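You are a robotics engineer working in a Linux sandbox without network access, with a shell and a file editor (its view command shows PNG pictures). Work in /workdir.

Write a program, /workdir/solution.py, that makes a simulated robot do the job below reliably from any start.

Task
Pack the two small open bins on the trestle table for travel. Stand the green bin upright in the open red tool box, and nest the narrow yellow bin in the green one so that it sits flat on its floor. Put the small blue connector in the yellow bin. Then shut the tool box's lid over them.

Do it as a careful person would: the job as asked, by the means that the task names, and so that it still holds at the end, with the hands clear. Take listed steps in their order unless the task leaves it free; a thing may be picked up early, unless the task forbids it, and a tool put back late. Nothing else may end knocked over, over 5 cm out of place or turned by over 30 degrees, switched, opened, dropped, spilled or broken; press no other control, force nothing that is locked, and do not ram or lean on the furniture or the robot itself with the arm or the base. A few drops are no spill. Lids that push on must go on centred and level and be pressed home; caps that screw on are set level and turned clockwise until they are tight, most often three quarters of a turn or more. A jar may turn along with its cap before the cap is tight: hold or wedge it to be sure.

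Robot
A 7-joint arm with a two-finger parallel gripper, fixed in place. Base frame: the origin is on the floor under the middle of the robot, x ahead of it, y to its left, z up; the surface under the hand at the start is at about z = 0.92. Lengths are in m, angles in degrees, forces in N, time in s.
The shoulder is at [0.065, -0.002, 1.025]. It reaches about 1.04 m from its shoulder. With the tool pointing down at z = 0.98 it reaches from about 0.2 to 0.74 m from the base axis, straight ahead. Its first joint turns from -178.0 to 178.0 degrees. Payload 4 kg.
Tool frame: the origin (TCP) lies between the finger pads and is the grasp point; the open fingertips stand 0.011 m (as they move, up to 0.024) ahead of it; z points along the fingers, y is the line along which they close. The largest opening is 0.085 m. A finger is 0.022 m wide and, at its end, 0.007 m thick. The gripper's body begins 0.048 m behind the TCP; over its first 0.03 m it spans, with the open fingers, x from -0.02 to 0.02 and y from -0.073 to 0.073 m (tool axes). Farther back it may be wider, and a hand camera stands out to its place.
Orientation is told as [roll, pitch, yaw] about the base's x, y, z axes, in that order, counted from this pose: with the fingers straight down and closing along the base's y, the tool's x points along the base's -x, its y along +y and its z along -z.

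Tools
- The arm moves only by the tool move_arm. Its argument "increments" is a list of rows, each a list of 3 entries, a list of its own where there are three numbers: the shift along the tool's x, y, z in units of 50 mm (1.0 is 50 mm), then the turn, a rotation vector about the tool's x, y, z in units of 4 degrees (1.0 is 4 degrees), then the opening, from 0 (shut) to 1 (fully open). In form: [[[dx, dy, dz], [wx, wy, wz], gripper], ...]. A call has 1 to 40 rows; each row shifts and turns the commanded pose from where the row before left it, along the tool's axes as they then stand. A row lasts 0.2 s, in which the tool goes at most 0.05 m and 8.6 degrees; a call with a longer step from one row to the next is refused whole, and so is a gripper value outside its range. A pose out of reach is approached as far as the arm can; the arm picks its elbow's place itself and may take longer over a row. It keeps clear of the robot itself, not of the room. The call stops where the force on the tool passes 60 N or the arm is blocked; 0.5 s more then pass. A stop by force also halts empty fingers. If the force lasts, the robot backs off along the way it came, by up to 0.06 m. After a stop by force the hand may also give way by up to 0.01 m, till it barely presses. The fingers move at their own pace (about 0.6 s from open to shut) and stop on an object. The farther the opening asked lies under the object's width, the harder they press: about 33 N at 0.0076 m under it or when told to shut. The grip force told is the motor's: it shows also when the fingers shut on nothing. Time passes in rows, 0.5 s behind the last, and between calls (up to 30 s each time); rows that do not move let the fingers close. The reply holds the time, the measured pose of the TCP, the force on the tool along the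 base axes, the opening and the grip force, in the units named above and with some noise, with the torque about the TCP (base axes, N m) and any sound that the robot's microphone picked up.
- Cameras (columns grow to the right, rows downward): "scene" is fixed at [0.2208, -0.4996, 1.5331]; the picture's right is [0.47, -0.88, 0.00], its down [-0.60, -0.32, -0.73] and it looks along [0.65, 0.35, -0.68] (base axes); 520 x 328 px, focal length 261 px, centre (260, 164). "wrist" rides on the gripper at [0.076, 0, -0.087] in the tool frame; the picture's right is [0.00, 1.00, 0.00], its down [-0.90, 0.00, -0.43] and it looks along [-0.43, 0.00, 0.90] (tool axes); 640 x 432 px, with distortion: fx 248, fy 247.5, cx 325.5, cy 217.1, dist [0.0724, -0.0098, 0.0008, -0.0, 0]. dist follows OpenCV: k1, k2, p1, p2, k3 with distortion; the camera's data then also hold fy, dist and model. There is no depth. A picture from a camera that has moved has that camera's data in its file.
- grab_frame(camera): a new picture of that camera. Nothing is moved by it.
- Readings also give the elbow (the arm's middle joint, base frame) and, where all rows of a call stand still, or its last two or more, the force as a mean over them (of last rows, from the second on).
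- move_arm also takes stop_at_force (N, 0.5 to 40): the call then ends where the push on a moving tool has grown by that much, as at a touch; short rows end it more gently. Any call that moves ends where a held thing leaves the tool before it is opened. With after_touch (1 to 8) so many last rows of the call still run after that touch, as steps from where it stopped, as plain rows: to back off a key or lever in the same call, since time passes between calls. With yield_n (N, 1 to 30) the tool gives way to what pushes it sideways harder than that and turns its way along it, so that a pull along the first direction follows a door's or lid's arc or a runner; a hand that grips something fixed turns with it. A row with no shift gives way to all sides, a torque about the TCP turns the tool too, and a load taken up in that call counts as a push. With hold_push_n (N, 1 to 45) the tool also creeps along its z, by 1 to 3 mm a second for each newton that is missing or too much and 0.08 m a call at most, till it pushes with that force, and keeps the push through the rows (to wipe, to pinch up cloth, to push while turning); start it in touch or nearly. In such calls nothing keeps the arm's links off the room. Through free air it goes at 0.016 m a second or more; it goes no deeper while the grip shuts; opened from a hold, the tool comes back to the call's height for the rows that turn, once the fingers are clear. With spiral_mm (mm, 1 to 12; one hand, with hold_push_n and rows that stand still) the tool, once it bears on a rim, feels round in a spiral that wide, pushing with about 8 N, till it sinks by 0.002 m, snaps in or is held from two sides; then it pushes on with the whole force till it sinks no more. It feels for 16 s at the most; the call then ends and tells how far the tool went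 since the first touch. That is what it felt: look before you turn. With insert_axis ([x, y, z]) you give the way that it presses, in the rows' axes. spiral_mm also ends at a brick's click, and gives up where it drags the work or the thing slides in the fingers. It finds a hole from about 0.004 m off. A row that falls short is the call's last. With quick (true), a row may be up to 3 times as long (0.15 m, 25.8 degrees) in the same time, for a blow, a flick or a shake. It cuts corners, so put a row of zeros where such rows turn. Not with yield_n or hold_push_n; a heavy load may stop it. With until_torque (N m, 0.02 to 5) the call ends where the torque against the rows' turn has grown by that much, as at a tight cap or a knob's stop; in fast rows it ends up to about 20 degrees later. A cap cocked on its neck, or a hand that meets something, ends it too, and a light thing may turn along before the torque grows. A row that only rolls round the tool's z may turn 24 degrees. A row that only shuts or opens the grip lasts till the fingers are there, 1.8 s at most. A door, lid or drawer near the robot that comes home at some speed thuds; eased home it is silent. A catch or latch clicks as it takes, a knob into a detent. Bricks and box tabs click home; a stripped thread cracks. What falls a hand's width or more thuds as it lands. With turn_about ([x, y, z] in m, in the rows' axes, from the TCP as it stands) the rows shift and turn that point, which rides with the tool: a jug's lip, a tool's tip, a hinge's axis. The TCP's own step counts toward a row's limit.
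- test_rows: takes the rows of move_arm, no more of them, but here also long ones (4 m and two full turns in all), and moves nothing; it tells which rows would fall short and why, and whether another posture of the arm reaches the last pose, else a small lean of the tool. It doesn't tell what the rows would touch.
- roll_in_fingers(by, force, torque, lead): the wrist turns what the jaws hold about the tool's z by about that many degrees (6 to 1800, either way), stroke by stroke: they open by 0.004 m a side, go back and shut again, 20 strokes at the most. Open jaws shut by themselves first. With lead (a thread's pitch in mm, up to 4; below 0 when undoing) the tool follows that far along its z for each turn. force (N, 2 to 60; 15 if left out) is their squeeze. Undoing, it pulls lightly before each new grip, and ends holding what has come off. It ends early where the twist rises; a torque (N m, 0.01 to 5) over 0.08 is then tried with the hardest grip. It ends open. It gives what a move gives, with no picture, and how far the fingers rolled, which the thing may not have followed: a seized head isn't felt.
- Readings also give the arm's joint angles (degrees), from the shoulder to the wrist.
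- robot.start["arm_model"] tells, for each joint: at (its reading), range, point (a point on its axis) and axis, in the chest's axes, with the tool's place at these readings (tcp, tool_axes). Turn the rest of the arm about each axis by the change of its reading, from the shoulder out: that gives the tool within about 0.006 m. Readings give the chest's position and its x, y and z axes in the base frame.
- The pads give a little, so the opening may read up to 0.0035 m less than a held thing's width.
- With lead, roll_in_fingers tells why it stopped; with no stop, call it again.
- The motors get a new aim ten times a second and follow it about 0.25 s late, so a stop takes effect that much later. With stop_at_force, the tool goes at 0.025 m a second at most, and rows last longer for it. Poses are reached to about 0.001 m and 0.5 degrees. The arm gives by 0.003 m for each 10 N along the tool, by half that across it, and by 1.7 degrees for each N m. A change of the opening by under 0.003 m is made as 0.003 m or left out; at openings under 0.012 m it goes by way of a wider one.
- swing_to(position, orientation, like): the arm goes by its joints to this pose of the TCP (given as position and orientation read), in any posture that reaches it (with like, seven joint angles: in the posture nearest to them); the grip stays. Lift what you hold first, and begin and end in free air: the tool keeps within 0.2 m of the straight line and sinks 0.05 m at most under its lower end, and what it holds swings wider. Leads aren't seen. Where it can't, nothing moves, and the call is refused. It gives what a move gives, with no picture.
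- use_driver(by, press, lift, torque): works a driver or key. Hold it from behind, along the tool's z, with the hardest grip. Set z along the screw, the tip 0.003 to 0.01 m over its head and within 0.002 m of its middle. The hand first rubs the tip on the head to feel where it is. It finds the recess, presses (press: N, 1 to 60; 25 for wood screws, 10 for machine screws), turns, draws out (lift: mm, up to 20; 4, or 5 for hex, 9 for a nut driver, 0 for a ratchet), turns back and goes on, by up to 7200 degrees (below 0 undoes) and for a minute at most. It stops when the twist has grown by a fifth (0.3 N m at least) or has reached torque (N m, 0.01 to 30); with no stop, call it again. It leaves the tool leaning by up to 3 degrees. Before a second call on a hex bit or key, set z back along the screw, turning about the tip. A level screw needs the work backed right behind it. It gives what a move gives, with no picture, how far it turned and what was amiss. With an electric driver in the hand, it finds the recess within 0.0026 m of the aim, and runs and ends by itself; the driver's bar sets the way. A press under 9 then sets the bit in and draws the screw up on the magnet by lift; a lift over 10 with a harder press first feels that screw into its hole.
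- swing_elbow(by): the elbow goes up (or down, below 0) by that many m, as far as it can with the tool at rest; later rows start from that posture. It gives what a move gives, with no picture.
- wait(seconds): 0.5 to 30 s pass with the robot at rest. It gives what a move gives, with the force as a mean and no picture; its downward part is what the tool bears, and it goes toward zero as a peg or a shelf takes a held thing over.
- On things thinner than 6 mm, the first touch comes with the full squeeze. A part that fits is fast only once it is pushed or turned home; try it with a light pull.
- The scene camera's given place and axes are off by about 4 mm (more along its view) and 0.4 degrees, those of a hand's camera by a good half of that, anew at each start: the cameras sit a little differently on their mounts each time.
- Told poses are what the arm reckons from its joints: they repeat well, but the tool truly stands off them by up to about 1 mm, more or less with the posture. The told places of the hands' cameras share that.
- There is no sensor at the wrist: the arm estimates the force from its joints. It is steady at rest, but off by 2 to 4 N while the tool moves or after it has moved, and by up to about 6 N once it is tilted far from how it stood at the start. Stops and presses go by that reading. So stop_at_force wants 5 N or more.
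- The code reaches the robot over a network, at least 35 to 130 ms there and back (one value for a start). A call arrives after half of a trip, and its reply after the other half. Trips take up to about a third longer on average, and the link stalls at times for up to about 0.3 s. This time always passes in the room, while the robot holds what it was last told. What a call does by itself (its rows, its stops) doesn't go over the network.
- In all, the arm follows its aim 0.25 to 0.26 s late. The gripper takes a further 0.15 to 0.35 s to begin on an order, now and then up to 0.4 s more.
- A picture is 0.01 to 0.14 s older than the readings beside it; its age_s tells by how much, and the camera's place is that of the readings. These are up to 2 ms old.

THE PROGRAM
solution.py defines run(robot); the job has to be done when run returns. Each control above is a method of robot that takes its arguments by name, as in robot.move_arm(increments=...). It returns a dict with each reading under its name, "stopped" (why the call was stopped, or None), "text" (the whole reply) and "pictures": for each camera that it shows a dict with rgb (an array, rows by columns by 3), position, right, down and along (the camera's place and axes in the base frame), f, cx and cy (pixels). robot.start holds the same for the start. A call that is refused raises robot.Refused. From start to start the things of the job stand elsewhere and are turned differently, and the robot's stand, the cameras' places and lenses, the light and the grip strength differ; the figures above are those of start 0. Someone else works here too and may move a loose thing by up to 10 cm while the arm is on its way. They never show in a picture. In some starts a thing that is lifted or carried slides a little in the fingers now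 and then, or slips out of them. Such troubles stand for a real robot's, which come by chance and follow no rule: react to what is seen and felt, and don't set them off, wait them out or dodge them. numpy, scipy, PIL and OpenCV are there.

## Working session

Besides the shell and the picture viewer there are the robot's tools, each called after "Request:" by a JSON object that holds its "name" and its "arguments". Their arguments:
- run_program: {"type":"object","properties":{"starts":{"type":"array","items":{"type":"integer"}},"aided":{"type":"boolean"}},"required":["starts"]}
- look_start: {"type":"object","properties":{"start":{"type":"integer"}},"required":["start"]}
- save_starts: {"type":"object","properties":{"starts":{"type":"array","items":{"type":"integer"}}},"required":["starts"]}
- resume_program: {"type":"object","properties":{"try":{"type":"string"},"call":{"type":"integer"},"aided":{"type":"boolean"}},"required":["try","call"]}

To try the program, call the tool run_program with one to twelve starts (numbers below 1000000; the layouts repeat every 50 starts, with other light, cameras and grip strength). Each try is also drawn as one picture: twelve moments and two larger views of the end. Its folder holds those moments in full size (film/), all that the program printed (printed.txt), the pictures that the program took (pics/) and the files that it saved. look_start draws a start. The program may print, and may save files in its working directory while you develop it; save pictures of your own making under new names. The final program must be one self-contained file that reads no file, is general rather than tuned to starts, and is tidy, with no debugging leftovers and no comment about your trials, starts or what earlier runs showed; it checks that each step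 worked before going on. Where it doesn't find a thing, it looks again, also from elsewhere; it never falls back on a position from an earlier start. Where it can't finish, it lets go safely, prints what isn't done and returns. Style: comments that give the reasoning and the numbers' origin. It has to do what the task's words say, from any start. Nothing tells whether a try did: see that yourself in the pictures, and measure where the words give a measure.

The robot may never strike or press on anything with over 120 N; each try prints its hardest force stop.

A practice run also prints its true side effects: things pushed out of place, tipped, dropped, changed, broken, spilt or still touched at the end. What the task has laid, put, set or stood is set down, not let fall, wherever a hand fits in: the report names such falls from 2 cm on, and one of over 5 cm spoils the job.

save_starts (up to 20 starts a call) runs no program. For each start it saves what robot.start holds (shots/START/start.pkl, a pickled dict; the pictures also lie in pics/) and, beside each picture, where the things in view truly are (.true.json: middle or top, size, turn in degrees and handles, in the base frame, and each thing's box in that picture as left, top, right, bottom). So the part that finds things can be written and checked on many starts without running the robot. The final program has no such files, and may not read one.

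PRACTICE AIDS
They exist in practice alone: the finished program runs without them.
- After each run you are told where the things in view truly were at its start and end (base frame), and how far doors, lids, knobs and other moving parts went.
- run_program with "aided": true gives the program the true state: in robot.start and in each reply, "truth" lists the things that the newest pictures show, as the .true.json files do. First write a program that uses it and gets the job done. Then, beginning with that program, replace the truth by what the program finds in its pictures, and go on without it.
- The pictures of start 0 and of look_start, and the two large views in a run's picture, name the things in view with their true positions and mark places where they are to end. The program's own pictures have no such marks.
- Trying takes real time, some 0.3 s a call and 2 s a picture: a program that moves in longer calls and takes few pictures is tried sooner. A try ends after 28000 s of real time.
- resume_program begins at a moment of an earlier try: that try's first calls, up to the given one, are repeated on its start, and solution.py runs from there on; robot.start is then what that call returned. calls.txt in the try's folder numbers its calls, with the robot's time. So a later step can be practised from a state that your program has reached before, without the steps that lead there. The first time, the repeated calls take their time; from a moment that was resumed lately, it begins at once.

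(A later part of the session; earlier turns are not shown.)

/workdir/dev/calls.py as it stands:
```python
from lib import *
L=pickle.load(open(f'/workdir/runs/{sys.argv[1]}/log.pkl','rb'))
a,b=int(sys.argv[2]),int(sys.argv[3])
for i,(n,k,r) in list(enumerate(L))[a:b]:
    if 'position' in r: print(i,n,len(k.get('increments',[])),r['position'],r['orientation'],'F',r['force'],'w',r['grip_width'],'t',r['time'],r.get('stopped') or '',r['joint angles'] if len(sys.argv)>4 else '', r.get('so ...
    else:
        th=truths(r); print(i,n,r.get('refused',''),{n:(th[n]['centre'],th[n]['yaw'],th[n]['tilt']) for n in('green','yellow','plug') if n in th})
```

Request:
{"name": "run_program", "arguments": {"starts": [58,59,60,61,62,63], "aided": true}}

```text
start 58: the program ran to its end; ended at 314 s after 139 calls; force stops 0; side effects: none; picture: runs/017_start58/film.png
truly, at the start (base frame, m): parts bin middle [0.342, 0.338, 0.96], turned -32.0 degrees; red tool box inside top [0.587, 0.445, 0.927], turned -45.0 degrees; parts bin middle [0.535, 0.153, 0.947], turned -130.0 degrees; red tool box lid middle [0.691, 0.55, 1.105], turned to 100.0 degrees (shut 0.0, open 100.0); battery lead middle [0.523, 0.002, 0.93], turned -45.0 degrees; satellite antenna middle [0.629, 0.064, 0.949], turned -45.0 degrees; red tool box latch middle [0.605, 0.272, 0.994], turned to 80.0 degrees (shut 0.0, open 80.0)
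truly, at the end (base frame, m): red tool box lid middle [0.585, 0.444, 1.036], turned to -0.0 degrees (shut 0.0, open 100.0); red tool box latch middle [0.605, 0.272, 0.994], turned to 80.0 degrees (shut 0.0, open 80.0); satellite antenna middle [0.629, 0.064, 0.949], turned -45.0 degrees; battery lead middle [0.523, 0.002, 0.93], turned -45.0 degrees; red tool box middle [0.58, 0.438, 0.964], turned -45.0 degrees; hexacopter fifth motor middle [0.373, 0.588, 1.039], turned to 0.0 degrees (shut 0.0, open 360.0); far right folding arm middle [0.313, 0.614, 1.195], turned to -0.0 degrees (shut 0.0, open 72.0); hexacopter fourth motor middle [0.045, 0.414, 1.044], turned to 0.0 degrees (shut 0.0, open 360.0)
truly, parts that move: red tool box lid turns from 0 (shut) to 100 (open) degrees: 100 at the start, -0 to 100 on the way, -0 at the end; red tool box latch turns from 0 (shut) to 80 (open) degrees: 80 at the start, 80 to 80 on the way, 80 at the end; hexacopter fifth motor turns from 0 (shut) to 360 (open) degrees: 0 at the start, 0 to 0 on the way, 0 at the end; far right folding arm turns from 0 (shut) to 72 (open) degrees: -0 at the start, -0 to -0 on the way, -0 at the end; hexacopter fourth motor turns from 0 (shut) to 360 (open) degrees: 0 at the start, 0 to 0 on the way, 0 at the end; right folding arm turns from 0 (shut) to 70 (open) degrees: -0 at the start, -0 to -0 on the way, -0 at the end; far left folding arm turns from 0 (shut) to 64 (open) degrees: -0 at the start, -0 to -0 on the way, -0 at the end; hexacopter sixth motor turns from 0 (shut) to 360 (open) degrees: 0 at the start, 0 to 0 on the way, 0 at the end
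Trying again: the held thing left the tool.
Trying again: the fingers didn't shut on the yellow bin.
Done.

start 59: the program ran to its end; ended at 223 s after 115 calls; force stops 0; side effects: none; picture: runs/017_start59/film.png
truly, at the start (base frame, m): parts bin middle [0.428, -0.019, 0.96], turned 2.0 degrees; red tool box inside top [0.68, -0.1, 0.927], turned -90.0 degrees; parts bin middle [0.424, -0.148, 0.947], turned 179.0 degrees; battery connector middle [0.565, -0.35, 0.932], turned 116.0 degrees; red tool box lid middle [0.828, -0.1, 1.105], turned to 100.0 degrees (shut 0.0, open 100.0); red tool box latch middle [0.57, -0.235, 0.994], turned to 80.0 degrees (shut 0.0, open 80.0); red tool box middle [0.67, -0.1, 0.964], turned -90.0 degrees; hexacopter fifth motor middle [0.629, 0.152, 1.039], turned to 0.0 degrees (shut 0.0, open 360.0); far right folding arm middle [0.606, 0.213, 1.195], turned to -0.0 degrees (shut 0.0, open 72.0); satellite antenna middle [0.44, -0.4, 0.949], turned -90.0 degrees; battery lead middle [0.321, -0.369, 0.93], turned -90.0 degrees; hexacopter fourth motor middle [0.274, 0.261, 1.044], turned to 0.0 degrees (shut 0.0, open 360.0); right folding arm middle [0.331, 0.305, 1.193], turned to -0.0 degrees (shut 0.0, open 70.0)
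truly, at the end (base frame, m): red tool box lid middle [0.678, -0.1, 1.036], turned to -0.0 degrees (shut 0.0, open 100.0); red tool box latch middle [0.57, -0.235, 0.994], turned to 80.0 degrees (shut 0.0, open 80.0); satellite antenna middle [0.44, -0.4, 0.949], turned -90.0 degrees; battery lead middle [0.321, -0.369, 0.93], turned -90.0 degrees; red tool box middle [0.67, -0.1, 0.964], turned -90.0 degrees; hexacopter fifth motor middle [0.629, 0.152, 1.039], turned to 0.0 degrees (shut 0.0, open 360.0); far right folding arm middle [0.606, 0.213, 1.195], turned to -0.0 degrees (shut 0.0, open 72.0); hexacopter fourth motor middle [0.274, 0.261, 1.044], turned to 0.0 degrees (shut 0.0, open 360.0)
truly, parts that move: red tool box lid turns from 0 (shut) to 100 (open) degrees: 100 at the start, -0 to 100 on the way, -0 at the end; red tool box latch turns from 0 (shut) to 80 (open) degrees: 80 at the start, 80 to 80 on the way, 80 at the end; hexacopter fifth motor turns from 0 (shut) to 360 (open) degrees: 0 at the start, 0 to 0 on the way, 0 at the end; far right folding arm turns from 0 (shut) to 72 (open) degrees: -0 at the start, -0 to -0 on the way, -0 at the end; hexacopter fourth motor turns from 0 (shut) to 360 (open) degrees: 0 at the start, 0 to 0 on the way, 0 at the end; right folding arm turns from 0 (shut) to 70 (open) degrees: -0 at the start, -0 to -0 on the way, -0 at the end; far left folding arm turns from 0 (shut) to 64 (open) degrees: -0 at the start, -0 to -0 on the way, -0 at the end
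Trying again: the held thing left the tool.
Done.

start 60: the program ran to its end; ended at 763 s after 299 calls; force stops 0; side effects: none; picture: runs/017_start60/film.png
truly, at the start (base frame, m): parts bin middle [0.409, 0.024, 0.96], turned -43.0 degrees; red tool box inside top [0.68, -0.1, 0.927], turned -90.0 degrees; parts bin middle [0.353, -0.217, 0.947], turned -13.0 degrees; battery connector middle [0.316, -0.128, 0.932], turned 5.0 degrees; red tool box lid middle [0.828, -0.1, 1.105], turned to 100.0 degrees (shut 0.0, open 100.0); red tool box latch middle [0.57, -0.235, 0.994], turned to 80.0 degrees (shut 0.0, open 80.0); red tool box middle [0.67, -0.1, 0.964], turned -90.0 degrees; hexacopter fifth motor middle [0.629, 0.152, 1.039], turned to 0.0 degrees (shut 0.0, open 360.0); far right folding arm middle [0.606, 0.213, 1.195], turned to -0.0 degrees (shut 0.0, open 72.0); satellite antenna middle [0.44, -0.4, 0.949], turned -90.0 degrees; battery lead middle [0.321, -0.369, 0.93], turned -90.0 degrees; hexacopter fourth motor middle [0.274, 0.261, 1.044], turned to 0.0 degrees (shut 0.0, open 360.0); right folding arm middle [0.331, 0.305, 1.193], turned to -0.0 degrees (shut 0.0, open 70.0)
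truly, at the end (base frame, m): parts bin middle [0.687, -0.1, 0.967], turned 89.0 degrees; parts bin middle [0.624, -0.107, 1.034], turned 89.0 degrees; battery connector middle [0.316, -0.128, 0.932], turned 5.0 degrees; red tool box lid middle [0.828, -0.1, 1.105], turned to 100.0 degrees (shut 0.0, open 100.0); satellite antenna middle [0.44, -0.4, 0.949], turned -90.0 degrees; red tool box latch middle [0.57, -0.235, 0.994], turned to 80.0 degrees (shut 0.0, open 80.0); battery lead middle [0.321, -0.369, 0.93], turned -90.0 degrees; red tool box middle [0.67, -0.1, 0.964], turned -90.0 degrees
truly, parts that move: red tool box lid turns from 0 (shut) to 100 (open) degrees: 100 at the start, 100 to 100 on the way, 100 at the end; red tool box latch turns from 0 (shut) to 80 (open) degrees: 80 at the start, 80 to 80 on the way, 80 at the end; hexacopter fifth motor turns from 0 (shut) to 360 (open) degrees: 0 at the start, 0 to 0 on the way, 0 at the end; far right folding arm turns from 0 (shut) to 72 (open) degrees: -0 at the start, -0 to -0 on the way, -0 at the end; hexacopter fourth motor turns from 0 (shut) to 360 (open) degrees: 0 at the start, 0 to 0 on the way, 0 at the end; right folding arm turns from 0 (shut) to 70 (open) degrees: -0 at the start, -0 to -0 on the way, -0 at the end
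Trying again: the green bin has met something too early.
Trying again: the held thing left the tool.
Trying again: the green bin is nowhere to be seen.
Trying again: the green bin is nowhere to be seen.
Trying again: the green bin is nowhere to be seen.
Trying again: the green bin is nowhere to be seen.
Trying again: the green bin is nowhere to be seen.
Giving up: the green bin is nowhere to be seen.
Not done: the green bin is not in the red tool box; the yellow bin is not in the green bin; the blue connector is not in the yellow bin; the lid is not shut.

start 61: the program ran to its end; ended at 268 s after 121 calls; force stops 0; side effects: g bin tipped; picture: runs/017_start61/film.png
truly, at the start (base frame, m): parts bin middle [0.372, 0.134, 0.96], turned -58.0 degrees; red tool box inside top [0.68, 0.0, 0.927], turned -90.0 degrees; parts bin middle [0.468, -0.124, 0.947], turned -93.0 degrees; battery connector middle [0.454, -0.013, 0.932], turned -174.0 degrees; red tool box lid middle [0.828, 0.0, 1.105], turned to 100.0 degrees (shut 0.0, open 100.0); red tool box latch middle [0.57, -0.135, 0.994], turned to 80.0 degrees (shut 0.0, open 80.0); battery lead middle [0.321, -0.269, 0.93], turned -90.0 degrees; red tool box middle [0.67, 0.0, 0.964], turned -90.0 degrees; satellite antenna middle [0.44, -0.3, 0.949], turned -90.0 degrees; hexacopter fifth motor middle [0.629, 0.252, 1.039], turned to 0.0 degrees (shut 0.0, open 360.0); hexacopter fourth motor middle [0.274, 0.361, 1.044], turned to 0.0 degrees (shut 0.0, open 360.0); far right folding arm middle [0.606, 0.313, 1.195], turned to -0.0 degrees (shut 0.0, open 72.0); right folding arm middle [0.331, 0.405, 1.193], turned to -0.0 degrees (shut 0.0, open 70.0)
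truly, at the end (base frame, m): parts bin middle [0.685, -0.001, 0.967], turned 92.0 degrees; parts bin middle [0.445, -0.007, 0.947], turned 92.0 degrees; red tool box lid middle [0.828, 0.0, 1.105], turned to 100.0 degrees (shut 0.0, open 100.0); red tool box latch middle [0.57, -0.135, 0.994], turned to 80.0 degrees (shut 0.0, open 80.0); satellite antenna middle [0.44, -0.3, 0.949], turned -90.0 degrees; battery lead middle [0.321, -0.269, 0.93], turned -90.0 degrees; red tool box middle [0.67, 0.0, 0.964], turned -90.0 degrees; hexacopter fifth motor middle [0.629, 0.252, 1.039], turned to 0.0 degrees (shut 0.0, open 360.0); far right folding arm middle [0.606, 0.313, 1.195], turned to -0.0 degrees (shut 0.0, open 72.0); hexacopter fourth motor middle [0.274, 0.361, 1.044], turned to 0.0 degrees (shut 0.0, open 360.0)
truly, parts that move: red tool box lid turns from 0 (shut) to 100 (open) degrees: 100 at the start, 100 to 100 on the way, 100 at the end; red tool box latch turns from 0 (shut) to 80 (open) degrees: 80 at the start, 80 to 80 on the way, 80 at the end; hexacopter fifth motor turns from 0 (shut) to 360 (open) degrees: 0 at the start, 0 to 0 on the way, 0 at the end; hexacopter fourth motor turns from 0 (shut) to 360 (open) degrees: 0 at the start, 0 to 0 on the way, 0 at the end; far right folding arm turns from 0 (shut) to 72 (open) degrees: -0 at the start, -0 to -0 on the way, -0 at the end; right folding arm turns from 0 (shut) to 70 (open) degrees: -0 at the start, -0 to -0 on the way, -0 at the end
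Trying again: the held thing left the tool.
Trying again: there is no room for the hand.
Trying again: there is no room for the hand.
Trying again: there is no room for the hand.
Trying again: there is no room for the hand.
Trying again: there is no room for the hand.
Giving up: there is no room for the hand.
Not done: the yellow bin is not in the green bin; the blue connector is not in the yellow bin; the lid is not shut.

start 62: the program ran to its end; ended at 256 s after 111 calls; force stops 0; side effects: none; picture: runs/017_start62/film.png
truly, at the start (base frame, m): parts bin middle [0.396, 0.132, 0.96], turned -10.0 degrees; red tool box inside top [0.68, 0.0, 0.927], turned -90.0 degrees; parts bin middle [0.32, -0.112, 0.947], turned 111.0 degrees; battery connector middle [0.661, -0.216, 0.932], turned -137.0 degrees; red tool box lid middle [0.828, 0.0, 1.105], turned to 100.0 degrees (shut 0.0, open 100.0); red tool box latch middle [0.57, -0.135, 0.994], turned to 80.0 degrees (shut 0.0, open 80.0); battery lead middle [0.321, -0.269, 0.93], turned -90.0 degrees; satellite antenna middle [0.44, -0.3, 0.949], turned -90.0 degrees; red tool box middle [0.67, 0.0, 0.964], turned -90.0 degrees; hexacopter fifth motor middle [0.629, 0.252, 1.039], turned to 0.0 degrees (shut 0.0, open 360.0); hexacopter fourth motor middle [0.274, 0.361, 1.044], turned to 0.0 degrees (shut 0.0, open 360.0); far right folding arm middle [0.606, 0.313, 1.195], turned to -0.0 degrees (shut 0.0, open 72.0); right folding arm middle [0.331, 0.405, 1.193], turned to -0.0 degrees (shut 0.0, open 70.0)
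truly, at the end (base frame, m): red tool box lid middle [0.678, 0.0, 1.036], turned to -0.0 degrees (shut 0.0, open 100.0); red tool box latch middle [0.57, -0.135, 0.994], turned to 80.0 degrees (shut 0.0, open 80.0); satellite antenna middle [0.44, -0.3, 0.949], turned -90.0 degrees; battery lead middle [0.321, -0.269, 0.93], turned -90.0 degrees; red tool box middle [0.67, 0.0, 0.964], turned -90.0 degrees; hexacopter fifth motor middle [0.629, 0.252, 1.039], turned to 0.0 degrees (shut 0.0, open 360.0); far right folding arm middle [0.606, 0.313, 1.195], turned to -0.0 degrees (shut 0.0, open 72.0); hexacopter fourth motor middle [0.274, 0.361, 1.044], turned to 0.0 degrees (shut 0.0, open 360.0)
truly, parts that move: red tool box lid turns from 0 (shut) to 100 (open) degrees: 100 at the start, -0 to 100 on the way, -0 at the end; red tool box latch turns from 0 (shut) to 80 (open) degrees: 80 at the start, 80 to 80 on the way, 80 at the end; hexacopter fifth motor turns from 0 (shut) to 360 (open) degrees: 0 at the start, 0 to 0 on the way, 0 at the end; hexacopter fourth motor turns from 0 (shut) to 360 (open) degrees: 0 at the start, 0 to 0 on the way, 0 at the end; far right folding arm turns from 0 (shut) to 72 (open) degrees: -0 at the start, -0 to -0 on the way, -0 at the end; right folding arm turns from 0 (shut) to 70 (open) degrees: -0 at the start, -0 to -0 on the way, -0 at the end; far left folding arm turns from 0 (shut) to 64 (open) degrees: -0 at the start, -0 to -0 on the way, -0 at the end; hexacopter sixth motor turns from 0 (shut) to 360 (open) degrees: 0 at the start, 0 to 0 on the way, 0 at the end
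Trying again: the held thing left the tool.
Done.

start 63: the program ran to its end; ended at 248 s after 114 calls; force stops 0; side effects: none; picture: runs/017_start63/film.png
truly, at the start (base frame, m): parts bin middle [0.403, 0.143, 0.96], turned -156.0 degrees; red tool box inside top [0.68, 0.0, 0.927], turned -90.0 degrees; parts bin middle [0.309, -0.07, 0.947], turned -123.0 degrees; battery connector middle [0.455, -0.073, 0.932], turned 2.0 degrees; red tool box lid middle [0.828, 0.0, 1.105], turned to 100.0 degrees (shut 0.0, open 100.0); red tool box latch middle [0.57, -0.135, 0.994], turned to 80.0 degrees (shut 0.0, open 80.0); battery lead middle [0.321, -0.269, 0.93], turned -90.0 degrees; red tool box middle [0.67, 0.0, 0.964], turned -90.0 degrees; satellite antenna middle [0.44, -0.3, 0.949], turned -90.0 degrees; hexacopter fifth motor middle [0.629, 0.252, 1.039], turned to 0.0 degrees (shut 0.0, open 360.0); hexacopter fourth motor middle [0.274, 0.361, 1.044], turned to 0.0 degrees (shut 0.0, open 360.0); far right folding arm middle [0.606, 0.313, 1.195], turned to -0.0 degrees (shut 0.0, open 72.0); right folding arm middle [0.331, 0.405, 1.193], turned to -0.0 degrees (shut 0.0, open 70.0)
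truly, at the end (base frame, m): red tool box lid middle [0.678, 0.0, 1.036], turned to -0.0 degrees (shut 0.0, open 100.0); red tool box latch middle [0.57, -0.135, 0.994], turned to 80.0 degrees (shut 0.0, open 80.0); satellite antenna middle [0.44, -0.3, 0.949], turned -90.0 degrees; battery lead middle [0.321, -0.269, 0.93], turned -90.0 degrees; red tool box middle [0.67, 0.0, 0.964], turned -90.0 degrees; hexacopter fifth motor middle [0.629, 0.252, 1.039], turned to 0.0 degrees (shut 0.0, open 360.0); far right folding arm middle [0.606, 0.313, 1.195], turned to -0.0 degrees (shut 0.0, open 72.0); hexacopter fourth motor middle [0.274, 0.361, 1.044], turned to 0.0 degrees (shut 0.0, open 360.0)
truly, parts that move: red tool box lid turns from 0 (shut) to 100 (open) degrees: 100 at the start, -0 to 100 on the way, -0 at the end; red tool box latch turns from 0 (shut) to 80 (open) degrees: 80 at the start, 80 to 80 on the way, 80 at the end; hexacopter fifth motor turns from 0 (shut) to 360 (open) degrees: 0 at the start, 0 to 0 on the way, 0 at the end; hexacopter fourth motor turns from 0 (shut) to 360 (open) degrees: 0 at the start, 0 to 0 on the way, 0 at the end; far right folding arm turns from 0 (shut) to 72 (open) degrees: -0 at the start, -0 to -0 on the way, -0 at the end; right folding arm turns from 0 (shut) to 70 (open) degrees: -0 at the start, -0 to -0 on the way, -0 at the end; far left folding arm turns from 0 (shut) to 64 (open) degrees: -0 at the start, -0 to -0 on the way, -0 at the end; flat blue case latch turns from 0 (shut) to 80 (open) degrees: -0 at the start, -0 to -0 on the way, -0 at the end
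Trying again: the held thing left the tool.
Done.
```

```bash
cd /workdir/dev; python summ.py 017; for s in 58 59 60 61 62 63; do echo == $s; grep -E "INJECT" ../runs/017_start$s/trace.txt; done; echo; awk '$1>=15 && $1<=100' ../runs/017_start60/trace.txt | cut -c1-150 | grep -v "blue c" | head -120
```

```text
017_start58 g z0.967 t0 y z0.958 t0 p z0.947 t0 d1 | down -4.62* 3.55* | room 15 9 10 10 | rm 8.0 8.0 8.0 8.0 8.0 2.9 | lid ['99.01', '99.17', '98.73', '98.59', '-0.95']
     49 SETBACK the held thing left the tool [0.5285, 0.379, 1.11] t 114.8
     86 SETBACK the fingers didn't shut on the yellow bin [0.5893, 0.377, 1.0508] t 200.7
017_start59 g z0.967 t0 y z0.958 t0 p z0.947 t0 d1 | down -1.23* 2.26* 1.70* | room 15 9 15 15 15 15 11 | rm 8.0 8.0 8.0 8.0 4.5 | lid ['98.11', '98.40', '-0.82']
     41 SETBACK the held thing left the tool [0.4247, -0.1815, 1.0914] t 79.6
017_start60 g z0.967 t0 y z1.034 t0 p z0.932 t0 d309 | down 8.09* 8.22* -1.50* | room 15 11 15 15 | rm 8.0 8.0 8.0 8.0 8.0 | lid ['101.08', '99.53', '99.44', '99.32', '99.31', '99.33', '99.46', '99.11', '99.26', '99.00', '99.29', '99.50', '99.50']
     29 SETBACK the green bin has met something too early [0.6116, -0.102, 1.018] t 62.9
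     84 SETBACK the held thing left the tool [0.6002, -0.1011, 1.1127] t 187.0
     117 SETBACK the green bin is nowhere to be seen [0.453, -0.3403, 1.1694] t 255.6
     150 SETBACK the green bin is nowhere to be seen [0.4522, -0.3407, 1.169] t 343.5
     184 SETBACK the green bin is nowhere to be seen [0.4507, -0.3399, 1.1698] t 432.2
     221 SETBACK the green bin is nowhere to be seen [0.4502, -0.3407, 1.1692] t 531.5
     258 SETBACK the green bin is nowhere to be seen [0.4493, -0.3406, 1.1695] t 657.5
     296 SETBACK the green bin is nowhere to be seen [0.4521, -0.3394, 1.1698] t 747.9
017_start61 g z0.967 t0 y z0.947 t180 p z0.932 t0 d11 | down -4.23* | room 15 15 | rm 8.0 8.0 | lid ['99.32', '99.02', '99.03', '98.81', '98.85', '98.89', '98.87']
     42 SETBACK the held thing left the tool [0.5654, -0.0124, 1.1124] t 102.4
     68 SETBACK there is no room for the hand [0.5513, -0.0423, 1.1708] t 147.0
     78 SETBACK there is no room for the hand [0.4006, -0.0421, 1.1705] t 183.3
     88 SETBACK there is no room for the hand [0.4015, -0.0417, 1.1706] t 203.7
     98 SETBACK there is no room for the hand [0.4011, -0.0416, 1.171] t 224.0
     108 SETBACK there is no room for the hand [0.4012, -0.0417, 1.171] t 244.1
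     118 SETBACK there is no room for the hand [0.4012, -0.0414, 1.1707] t 264.6
017_start62 g z0.967 t0 y z0.958 t0 p z0.947 t0 d8 | down -2.73* 1.41* | room 15 10 | rm 8.0 8.0 8.0 8.0 8.0 4.4 | lid ['99.61', '99.32', '99.36', '-0.80']
     52 SETBACK the held thing left the tool [0.6639, 0.0082, 1.1119] t 107.2
017_start63 g z0.967 t0 y z0.958 t0 p z0.947 t0 d1 | down -1.28* 3.19* 1.12* | room 15 9 15 15 15 11 | rm 8.0 8.0 8.0 8.0 4.5 | lid ['99.43', '99.14', '-0.93']
     41 SETBACK the held thing left the tool [0.5315, -0.0119, 1.112] t 102.0
== 58
48 INJECT yellow [6.3 -52.9 175.9]
== 59
40 INJECT yellow [7.2 -49.3 172.8]
== 60
83 INJECT yellow [7.3 -48.5 172.3]
== 61
41 INJECT yellow [12.5 -81.2 171.6]
== 62
51 INJECT yellow [-5.0 17.1 172.0]
== 63
40 INJECT yellow [18.3 -114.8 171.7]

15 fit green  0.83 257 [0.0 0.4 0.1 0.0 0.0 -0.1] err [1.5 0.1 0.1] yaw 0.0 tilt 0.0/0
17 fit green  0.87 306 [-0.2 -0.2 0.0 0.0 0.0 0.0] err [1.2 0.1 0.1] yaw 0.0 tilt 0.0/0
19 grip 4.20
21 fit green  0.89 141 [0.1 0.7 -2.9 0.0 0.0 0.1] err [0.8 -0.5 -1.8] yaw 0.2 tilt 0.0/1
21 hold [0.1 72.3 77.3 -180.0 0.2 -0.1] 4.20
23 fit green  0.95 167 [1.9 -1.9 -6.1 0.0 0.1 -0.3] err [2.3 1.9 -1.2] yaw -0.3 tilt 0.1/1
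23 hold [2.0 74.2 83.4 180.0 0.3 0.3] 4.20
23 room 15.00
25 fit green  0.93 160 [0.1 -0.1 1.6 0.0 0.1 0.2] err [1.4 2.1 -1.4] yaw 0.2 tilt 0.1/1
25 hold [2.1 74.3 81.8 -180.0 0.0 -0.4] 4.20
25 fit red to 0.95 61 [-0.0 -1.1 0.0 0.0 0.0 -0.1] err [0.2 0.7 -0.5] yaw -0.0 tilt 0.0/0
25 steer [0.1 -1.2 1.6 -0.0 0.1 0.2]
25 room 11.39
27 fit green  0.85 146 [0.3 0.5 -1.1 0.0 0.1 0.2] err [1.8 2.3 -1.1] yaw 0.2 tilt 0.1/1
27 hold [2.3 73.8 82.9 -180.0 0.4 -0.5] 4.20
27 fit red to 0.74 63 [-0.0 1.0 0.0 0.0 0.0 0.9] err [1.2 0.6 -0.5] yaw 0.9 tilt 0.0/0
27 steer [0.2 1.5 -1.1 0.0 0.1 -0.6]
29 set down 8.09 the force on the tool changed by as much as was asked
29 SETBACK the green bin has met something too early
31 roomiest room/cost/clutter/spin/lean [8.0 5.0 0.0 39.9 0.3] 13.20
35 set down 8.22 the force on the tool changed by as much as was asked
42 fit green  0.80 527 [-4.2 1.7 -8.1 0.4 -0.5 -0.1] err [1.3 0.9 0.5] yaw -0.0 tilt 0.6/0
42 fit green  0.75 494 [-0.5 0.1 0.0 -0.0 -0.0 -0.1] err [1.7 1.1 0.0] yaw -0.1 tilt 0.0/0
51 fit red to 0.67 568 [0.1 -0.4 0.0 0.0 0.0 -0.5] err [0.8 0.6 -0.4] yaw 0.4 tilt 0.0/0
51 fit red to 0.66 557 [-0.6 -4.5 0.0 0.0 0.0 0.3] err [1.0 0.5 -0.5] yaw 0.3 tilt 0.0/0
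51 fit lid 0.90 118 [0.0 0.0 -0.0 -1.1 0.0 -0.0] 
51 fit lid 0.90 118 [0.0 0.0 -0.0 -1.1 0.0 -0.0] 
51 lid 100 101.08
51 fit green  0.82 944 [1.2 -0.5 -0.1 -0.0 -0.0 -0.0] err [0.4 0.8 -0.0] yaw -0.1 tilt 0.0/0
51 fit yellow 0.90 800 [-0.1 -0.1 0.0 0.0 0.0 -0.0] err [0.8 0.5 0.4] yaw -0.5 tilt 0.0/0
51 roomiest room/cost/clutter/spin/lean [8.0 0.3 1.0 220.2 0.0] 24.00
53 fit green  0.78 240 [-0.6 0.4 -0.0 0.0 0.0 0.1] err [1.1 0.8 -0.1] yaw 0.0 tilt 0.0/0
55 fit green  0.94 327 [-0.1 0.1 0.0 -0.0 -0.0 -0.0] err [1.3 0.7 -0.0] yaw -0.0 tilt 0.0/0
57 grip 4.20
59 fit green  0.94 153 [-1.0 -0.2 -2.8 0.0 0.0 -0.1] err [2.1 1.4 -1.8] yaw -0.1 tilt 0.0/1
59 hold [1.0 -73.2 77.1 0.1 -180.0 0.0] 4.20
61 fit green  0.40 97 [7.7 0.5 -12.7 0.0 -5.3 0.3] err [1.3 1.8 -0.8] yaw 0.6 tilt 5.3/1
61 fit green  0.40 97 [7.7 0.5 -12.7 0.0 -5.3 0.3] err [1.3 1.8 -0.8] yaw 0.6 tilt 5.3/1
61 fit green  0.90 195 [1.6 0.9 -3.4 0.0 -2.4 0.2] err [1.5 0.5 -1.0] yaw 0.6 tilt 0.1/1
61 hold [-1.6 -72.8 90.2 -0.2 -179.9 -0.0] 4.20
61 room 15.00
63 fit green  0.91 195 [-0.0 0.3 0.3 0.0 0.0 0.3] err [0.5 0.8 -0.6] yaw 0.7 tilt 0.0/1
63 hold [-1.5 -72.5 89.9 -0.8 -179.9 -0.0] 4.20
63 fit red to 0.94 59 [-0.0 -1.0 0.0 0.0 0.0 -0.2] err [-0.2 0.6 -0.4] yaw 0.2 tilt 0.0/0
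63 steer [-0.0 -0.7 0.3 -0.0 0.0 0.5]
63 room 15.00
65 fit green  0.82 176 [-0.2 -0.4 0.3 -0.0 -0.4 0.2] err [0.3 0.4 -0.6] yaw 0.3 tilt 0.4/1
65 hold [-1.3 -72.9 89.6 1.1 179.7 0.0] 4.20
65 fit red to 0.69 73 [-0.0 0.9 0.0 0.0 0.0 -0.8] err [0.6 0.7 -0.4] yaw -0.6 tilt 0.0/0
65 steer [-0.1 0.4 0.2 0.0 -0.4 1.0]
67 set down -1.50 the force on the tool changed by as much as was asked
74 fit green  0.70 643 [1.9 -1.0 0.0 0.3 -0.7 -0.7] err [1.6 1.0 -1.0] yaw -0.2 tilt 0.6/0
74 fit green  0.62 484 [-0.4 0.1 -0.1 -0.0 -0.0 -0.1] err [1.4 0.7 0.0] yaw -0.2 tilt 0.0/0
74 roomiest room/cost/clutter/spin/lean [8.0 0.1 0.2 198.0 0.0] 24.00
77 fit yellow 0.93 161 [0.8 0.2 0.1 0.0 0.0 -0.0] err [1.6 0.5 0.5] yaw -0.5 tilt 0.0/0
79 fit yellow 0.91 203 [-0.1 -0.3 0.4 0.0 0.0 0.1] err [1.5 0.2 0.9] yaw -0.4 tilt 0.0/0
81 grip 4.20
83 fit yellow 0.93 141 [-0.4 1.6 -0.1 -0.0 -0.2 -0.0] err [1.4 -0.1 0.9] yaw 0.5 tilt 0.2/0
83 hold [-0.4 31.4 49.4 -180.0 -0.0 0.4] 4.20
83 INJECT yellow [7.3 -48.5 172.3]
84 SETBACK the held thing left the tool
94 fit red to 0.67 487 [0.3 0.8 -0.1 0.0 0.0 0.6] err [1.5 0.4 -0.5] yaw 0.0 tilt 0.0/0
94 fit red to 0.67 483 [1.7 -1.4 -0.1 0.0 0.0 -0.5] err [1.5 0.3 -0.6] yaw 0.0 tilt 0.0/0
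94 fit lid 0.92 111 [0.0 0.0 0.0 1.5 0.0 0.0] 
94 fit lid 0.92 111 [0.0 0.0 0.0 0.5 -0.0 0.0] 
94 lid 100 99.53
94 fit green  0.29 115 [0.2 0.5 -0.0 0.0 0.0 0.6] err [-0.0 0.9 -0.0] yaw 0.3 tilt 0.0/0
94 fit green  0.25 1 [-3.5 -1.5 0.0 0.0 0.0 0.5] err [203.8 -20.9 0.0] yaw 0.3 tilt 0.0/0
94 fit yellow 0.26 108 [1.6 0.9 0.0 0.0 0.0 0.4] err [54.2 -42.3 -79.4] yaw -179.6 tilt 0.0/0
94 fit yellow 0.33 156 [1.0 -0.9 -0.1 0.0 0.0 0.4] err [54.3 -39.7 -79.6] yaw 0.4 tilt 0.0/0
94 fit yellow 0.32 151 [0.6 2.7 -0.1 0.0 0.0 -0.6] err [54.4 -40.0 -79.6] yaw 0.4 tilt 0.0/0
94 fit yellow 0.29 116 [2.0 -2.1 0.1 0.0 0.0 -0.5] err [55.0 -42.6 -79.4] yaw -179.5 tilt 0.0/0
```

View /workdir/runs/017_start61/film.png

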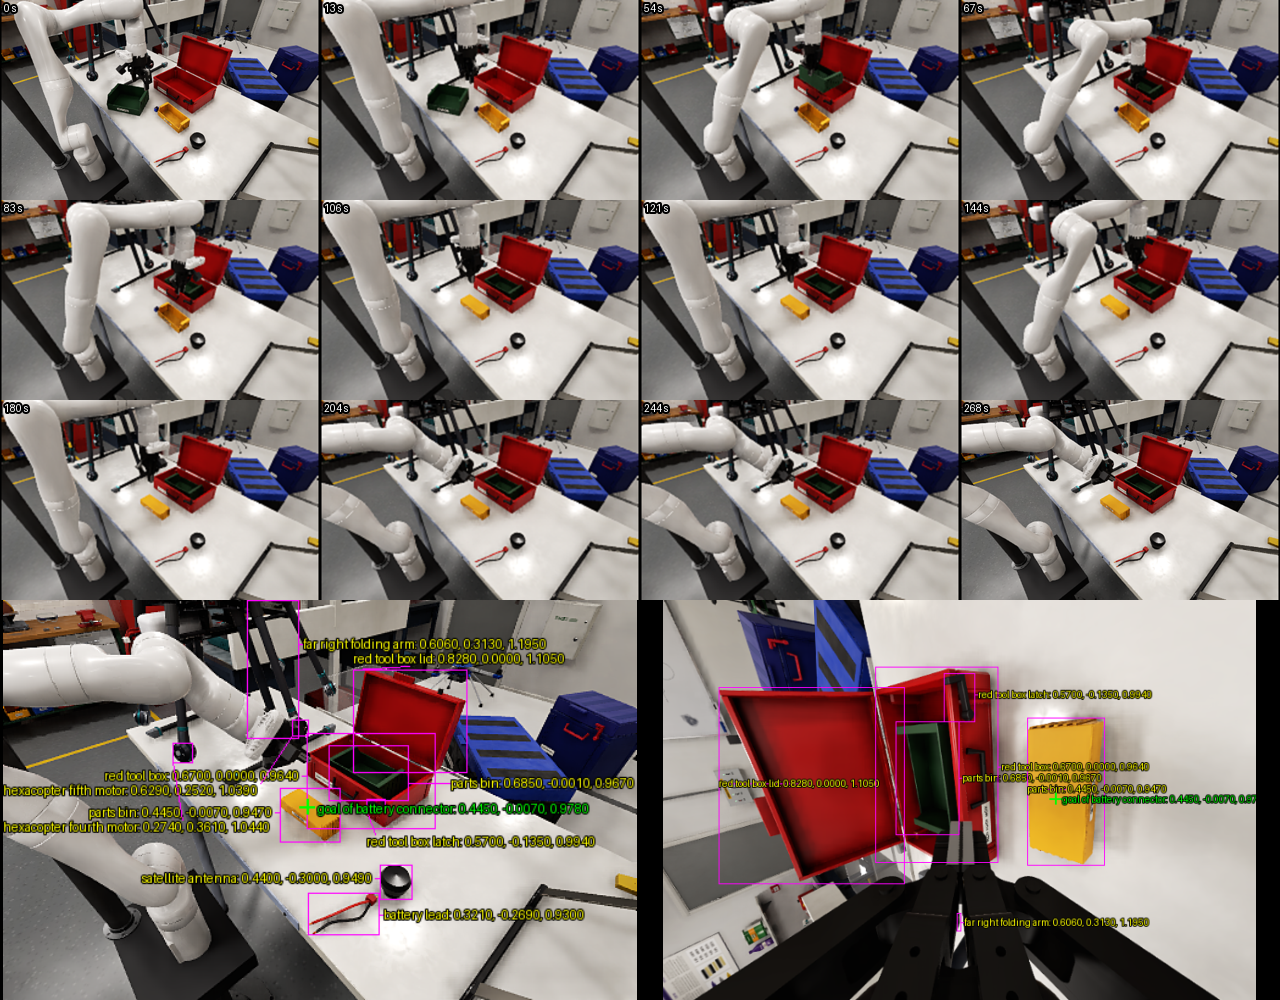

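```bash
cd /workdir/dev; awk '$1>=60 && $1<=100' ../runs/017_start58/trace.txt | cut -c1-150 | grep -v "blue c" | grep -v "fit lid"| awk '!($2=="fit" && $4<0.45)' | tail -22; python calls.py 017_start58 76 92 | cut -c1-200; python replay.py 017_start58 1 82 84 2>&1 | tail -2; cat replay.py
```

```text
70 fit red to 0.72 578 [-0.4 -0.3 0.0 0.0 0.0 0.1] err [0.4 1.8 -0.5] yaw 0.1 tilt 0.0/0
70 fit red to 0.72 577 [0.3 -0.1 -0.0 0.0 0.0 0.6] err [0.4 1.8 -0.5] yaw 0.1 tilt 0.0/0
70 lid 100 99.17
79 fit yellow 0.51 324 [1.6 1.4 -6.5 1.6 0.8 -0.1] err [0.6 -0.9 -1.1] yaw 1.9 tilt 32.7/27
79 fit yellow 0.48 327 [0.9 -2.3 10.8 1.5 0.4 -1.8] err [3.0 -0.3 -12.0] yaw 4.8 tilt 147.9/27
79 fit yellow 0.52 315 [-2.5 -1.4 -6.0 -0.4 0.0 0.6] err [-3.7 -1.8 0.6] yaw -177.0 tilt 35.7/27
79 fit yellow 0.57 380 [-1.8 -2.9 -3.1 -4.6 -0.9 1.5] err [-6.9 -3.4 2.0] yaw -176.2 tilt 46.8/27
79 roomiest room/cost/clutter/spin/lean [8.0 13.2 0.0 178.5 29.4] 30.00
81 fit yellow 0.61 130 [0.5 -1.6 1.1 -0.9 -1.5 -1.7] err [-8.3 -4.0 1.9] yaw -178.7 tilt 46.8/27
83 fit yellow 0.59 126 [-2.7 0.9 0.6 0.1 0.2 0.2] err [-9.4 -1.4 2.0] yaw -178.4 tilt 46.8/27
85 grip 0.00
86 SETBACK the fingers didn't shut on the yellow bin
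76 move_arm 13 [0.5238, 0.327, 1.1705] [0.4, 1.9, -145.0] F [0.1, -0.7, -0.7] w 0.0 t 166.3   
77 grab_frame  {'green': ([0.591, 0.448, 0.967], 136.0, 0), 'yellow': ([0.587, 0.442, 0.995], 116.0, 27), 'plug': ([0.659, 0.235, 0.932], -140.0, 0)}
78 move_arm 13 [0.5243, 0.3271, 1.1693] [1.9, -0.1, -55.3] F [1.3, -0.1, -1.3] w 0.0 t 169.7   
79 grab_frame  {'green': ([0.591, 0.448, 0.967], 136.0, 0), 'yellow': ([0.587, 0.442, 0.995], 116.0, 27)}
80 move_arm 28 [0.5729, 0.3808, 1.1213] [23.1, 19.4, -142.7] F [0.8, 0.9, 1.6] w 0.0301 t 193.7   
81 grab_frame  {'green': ([0.591, 0.448, 0.967], 136.0, 0), 'yellow': ([0.587, 0.442, 0.995], 116.0, 27)}
82 move_arm 3 [0.5681, 0.381, 1.0905] [22.9, 19.4, -145.0] F [-0.5, 0.1, 0.9] w 0.0301 t 195.1   
83 grab_frame  {'green': ([0.591, 0.448, 0.967], 136.0, 0), 'yellow': ([0.587, 0.442, 0.995], 116.0, 27)}
84 move_arm 10 [0.5894, 0.3769, 1.0507] [22.9, 19.3, -145.0] F [-0.6, -0.1, 1.4] w 0.0301 t 197.9   
85 move_arm 2 [0.5893, 0.377, 1.0507] [22.9, 19.3, -145.0] F [-0.6, -0.1, 1.4] w 0.0 t 199.3   
86 move_arm 2 [0.5893, 0.377, 1.0508] [22.9, 19.3, -145.0] F [-0.7, -0.1, 1.4] w 0.0301 t 200.7   
87 move_arm 2 [0.5893, 0.377, 1.0507] [22.9, 19.3, -145.0] F [-0.6, -0.1, 1.5] w 0.0301 t 201.6   
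88 move_arm 10 [0.5679, 0.3813, 1.0905] [22.9, 19.4, -145.0] F [0.3, -1.0, -0.9] w 0.0301 t 204.2   
89 move_arm 11 [0.4171, 0.2223, 1.1706] [0.4, 0.3, -154.7] F [1.2, 0.3, -1.2] w 0.0301 t 206.9   
90 wait 0 [0.4173, 0.2226, 1.1703] [0.4, 0.2, -154.7] F [1.2, 0.3, -1.3] w 0.0301 t 208.0   
91 move_arm 12 [0.4169, 0.2226, 1.1707] [0.0, 0.1, 121.0] F [0.9, -0.4, -1.3] w 0.0301 t 210.9   
           ~~~~~~~~~~~~~~~^^^^^^^^^^^^^^^^^^^^^^^^^^^^^^^^^^^^^^^
ValueError: need at least one array to concatenate
# replays a logged try through the current sources; records overlays at each look
from lib import *
import lib
class Diverged(Exception): pass
def replay(run,hook=None,check=True):
    L=pickle.load(open(f'/workdir/runs/{run}/log.pkl','rb')); lib.LOG=[L[0]]; lib.TRACE.clear()
    class R:
        start=L[0][2]; Refused=KeyError
        def __getattr__(s,n):
            def f(**k):
                i=len(lib.LOG)
                if hook and lib.LOG[-1][0]=='grab_frame': hook(i-1,J[0],V[-1])
                if n=='wait' and i<len(L) and L[i][0]!=n: return L[i-1][2]
                while n!='wait' and i<len(L) and L[i][0]=='wait': lib.LOG.append(L[i]); i+=1
                if i>=len(L) or L[i][0]!=n: raise Diverged(f'{i} {n}')
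                lib.LOG.append(L[i]); return L[i][2]
            return f

    J=[];V=[]; oi=Job.__init__; ol=Job.look
    def ni(s,r): oi(s,r); J.append(s)
    def nl(s): V.append(ol(s)); return V[-1]
    Job.__init__=ni; Job.look=nl
    try: lib.run(R())
    except (Diverged,Setback) as e: print('END',repr(e))
    finally: Job.__init__=oi; Job.look=ol
    return J[0],V,L
if __name__=='__main__':
    want=[int(a) for a in sys.argv[3:]]; ims=[]
    def hook(i,j,v):
        if i in want:
            im=overlay(v,j.things,float(sys.argv[2])); cv2.putText(im,str(i),(5,25),0,.8,(255,255,255),2); ims.append(im)
            if i==want[-1]: raise Diverged('done')
    replay(sys.argv[1],hook); grid(ims,2 if float(sys.argv[2])>1.1 else 3)
```

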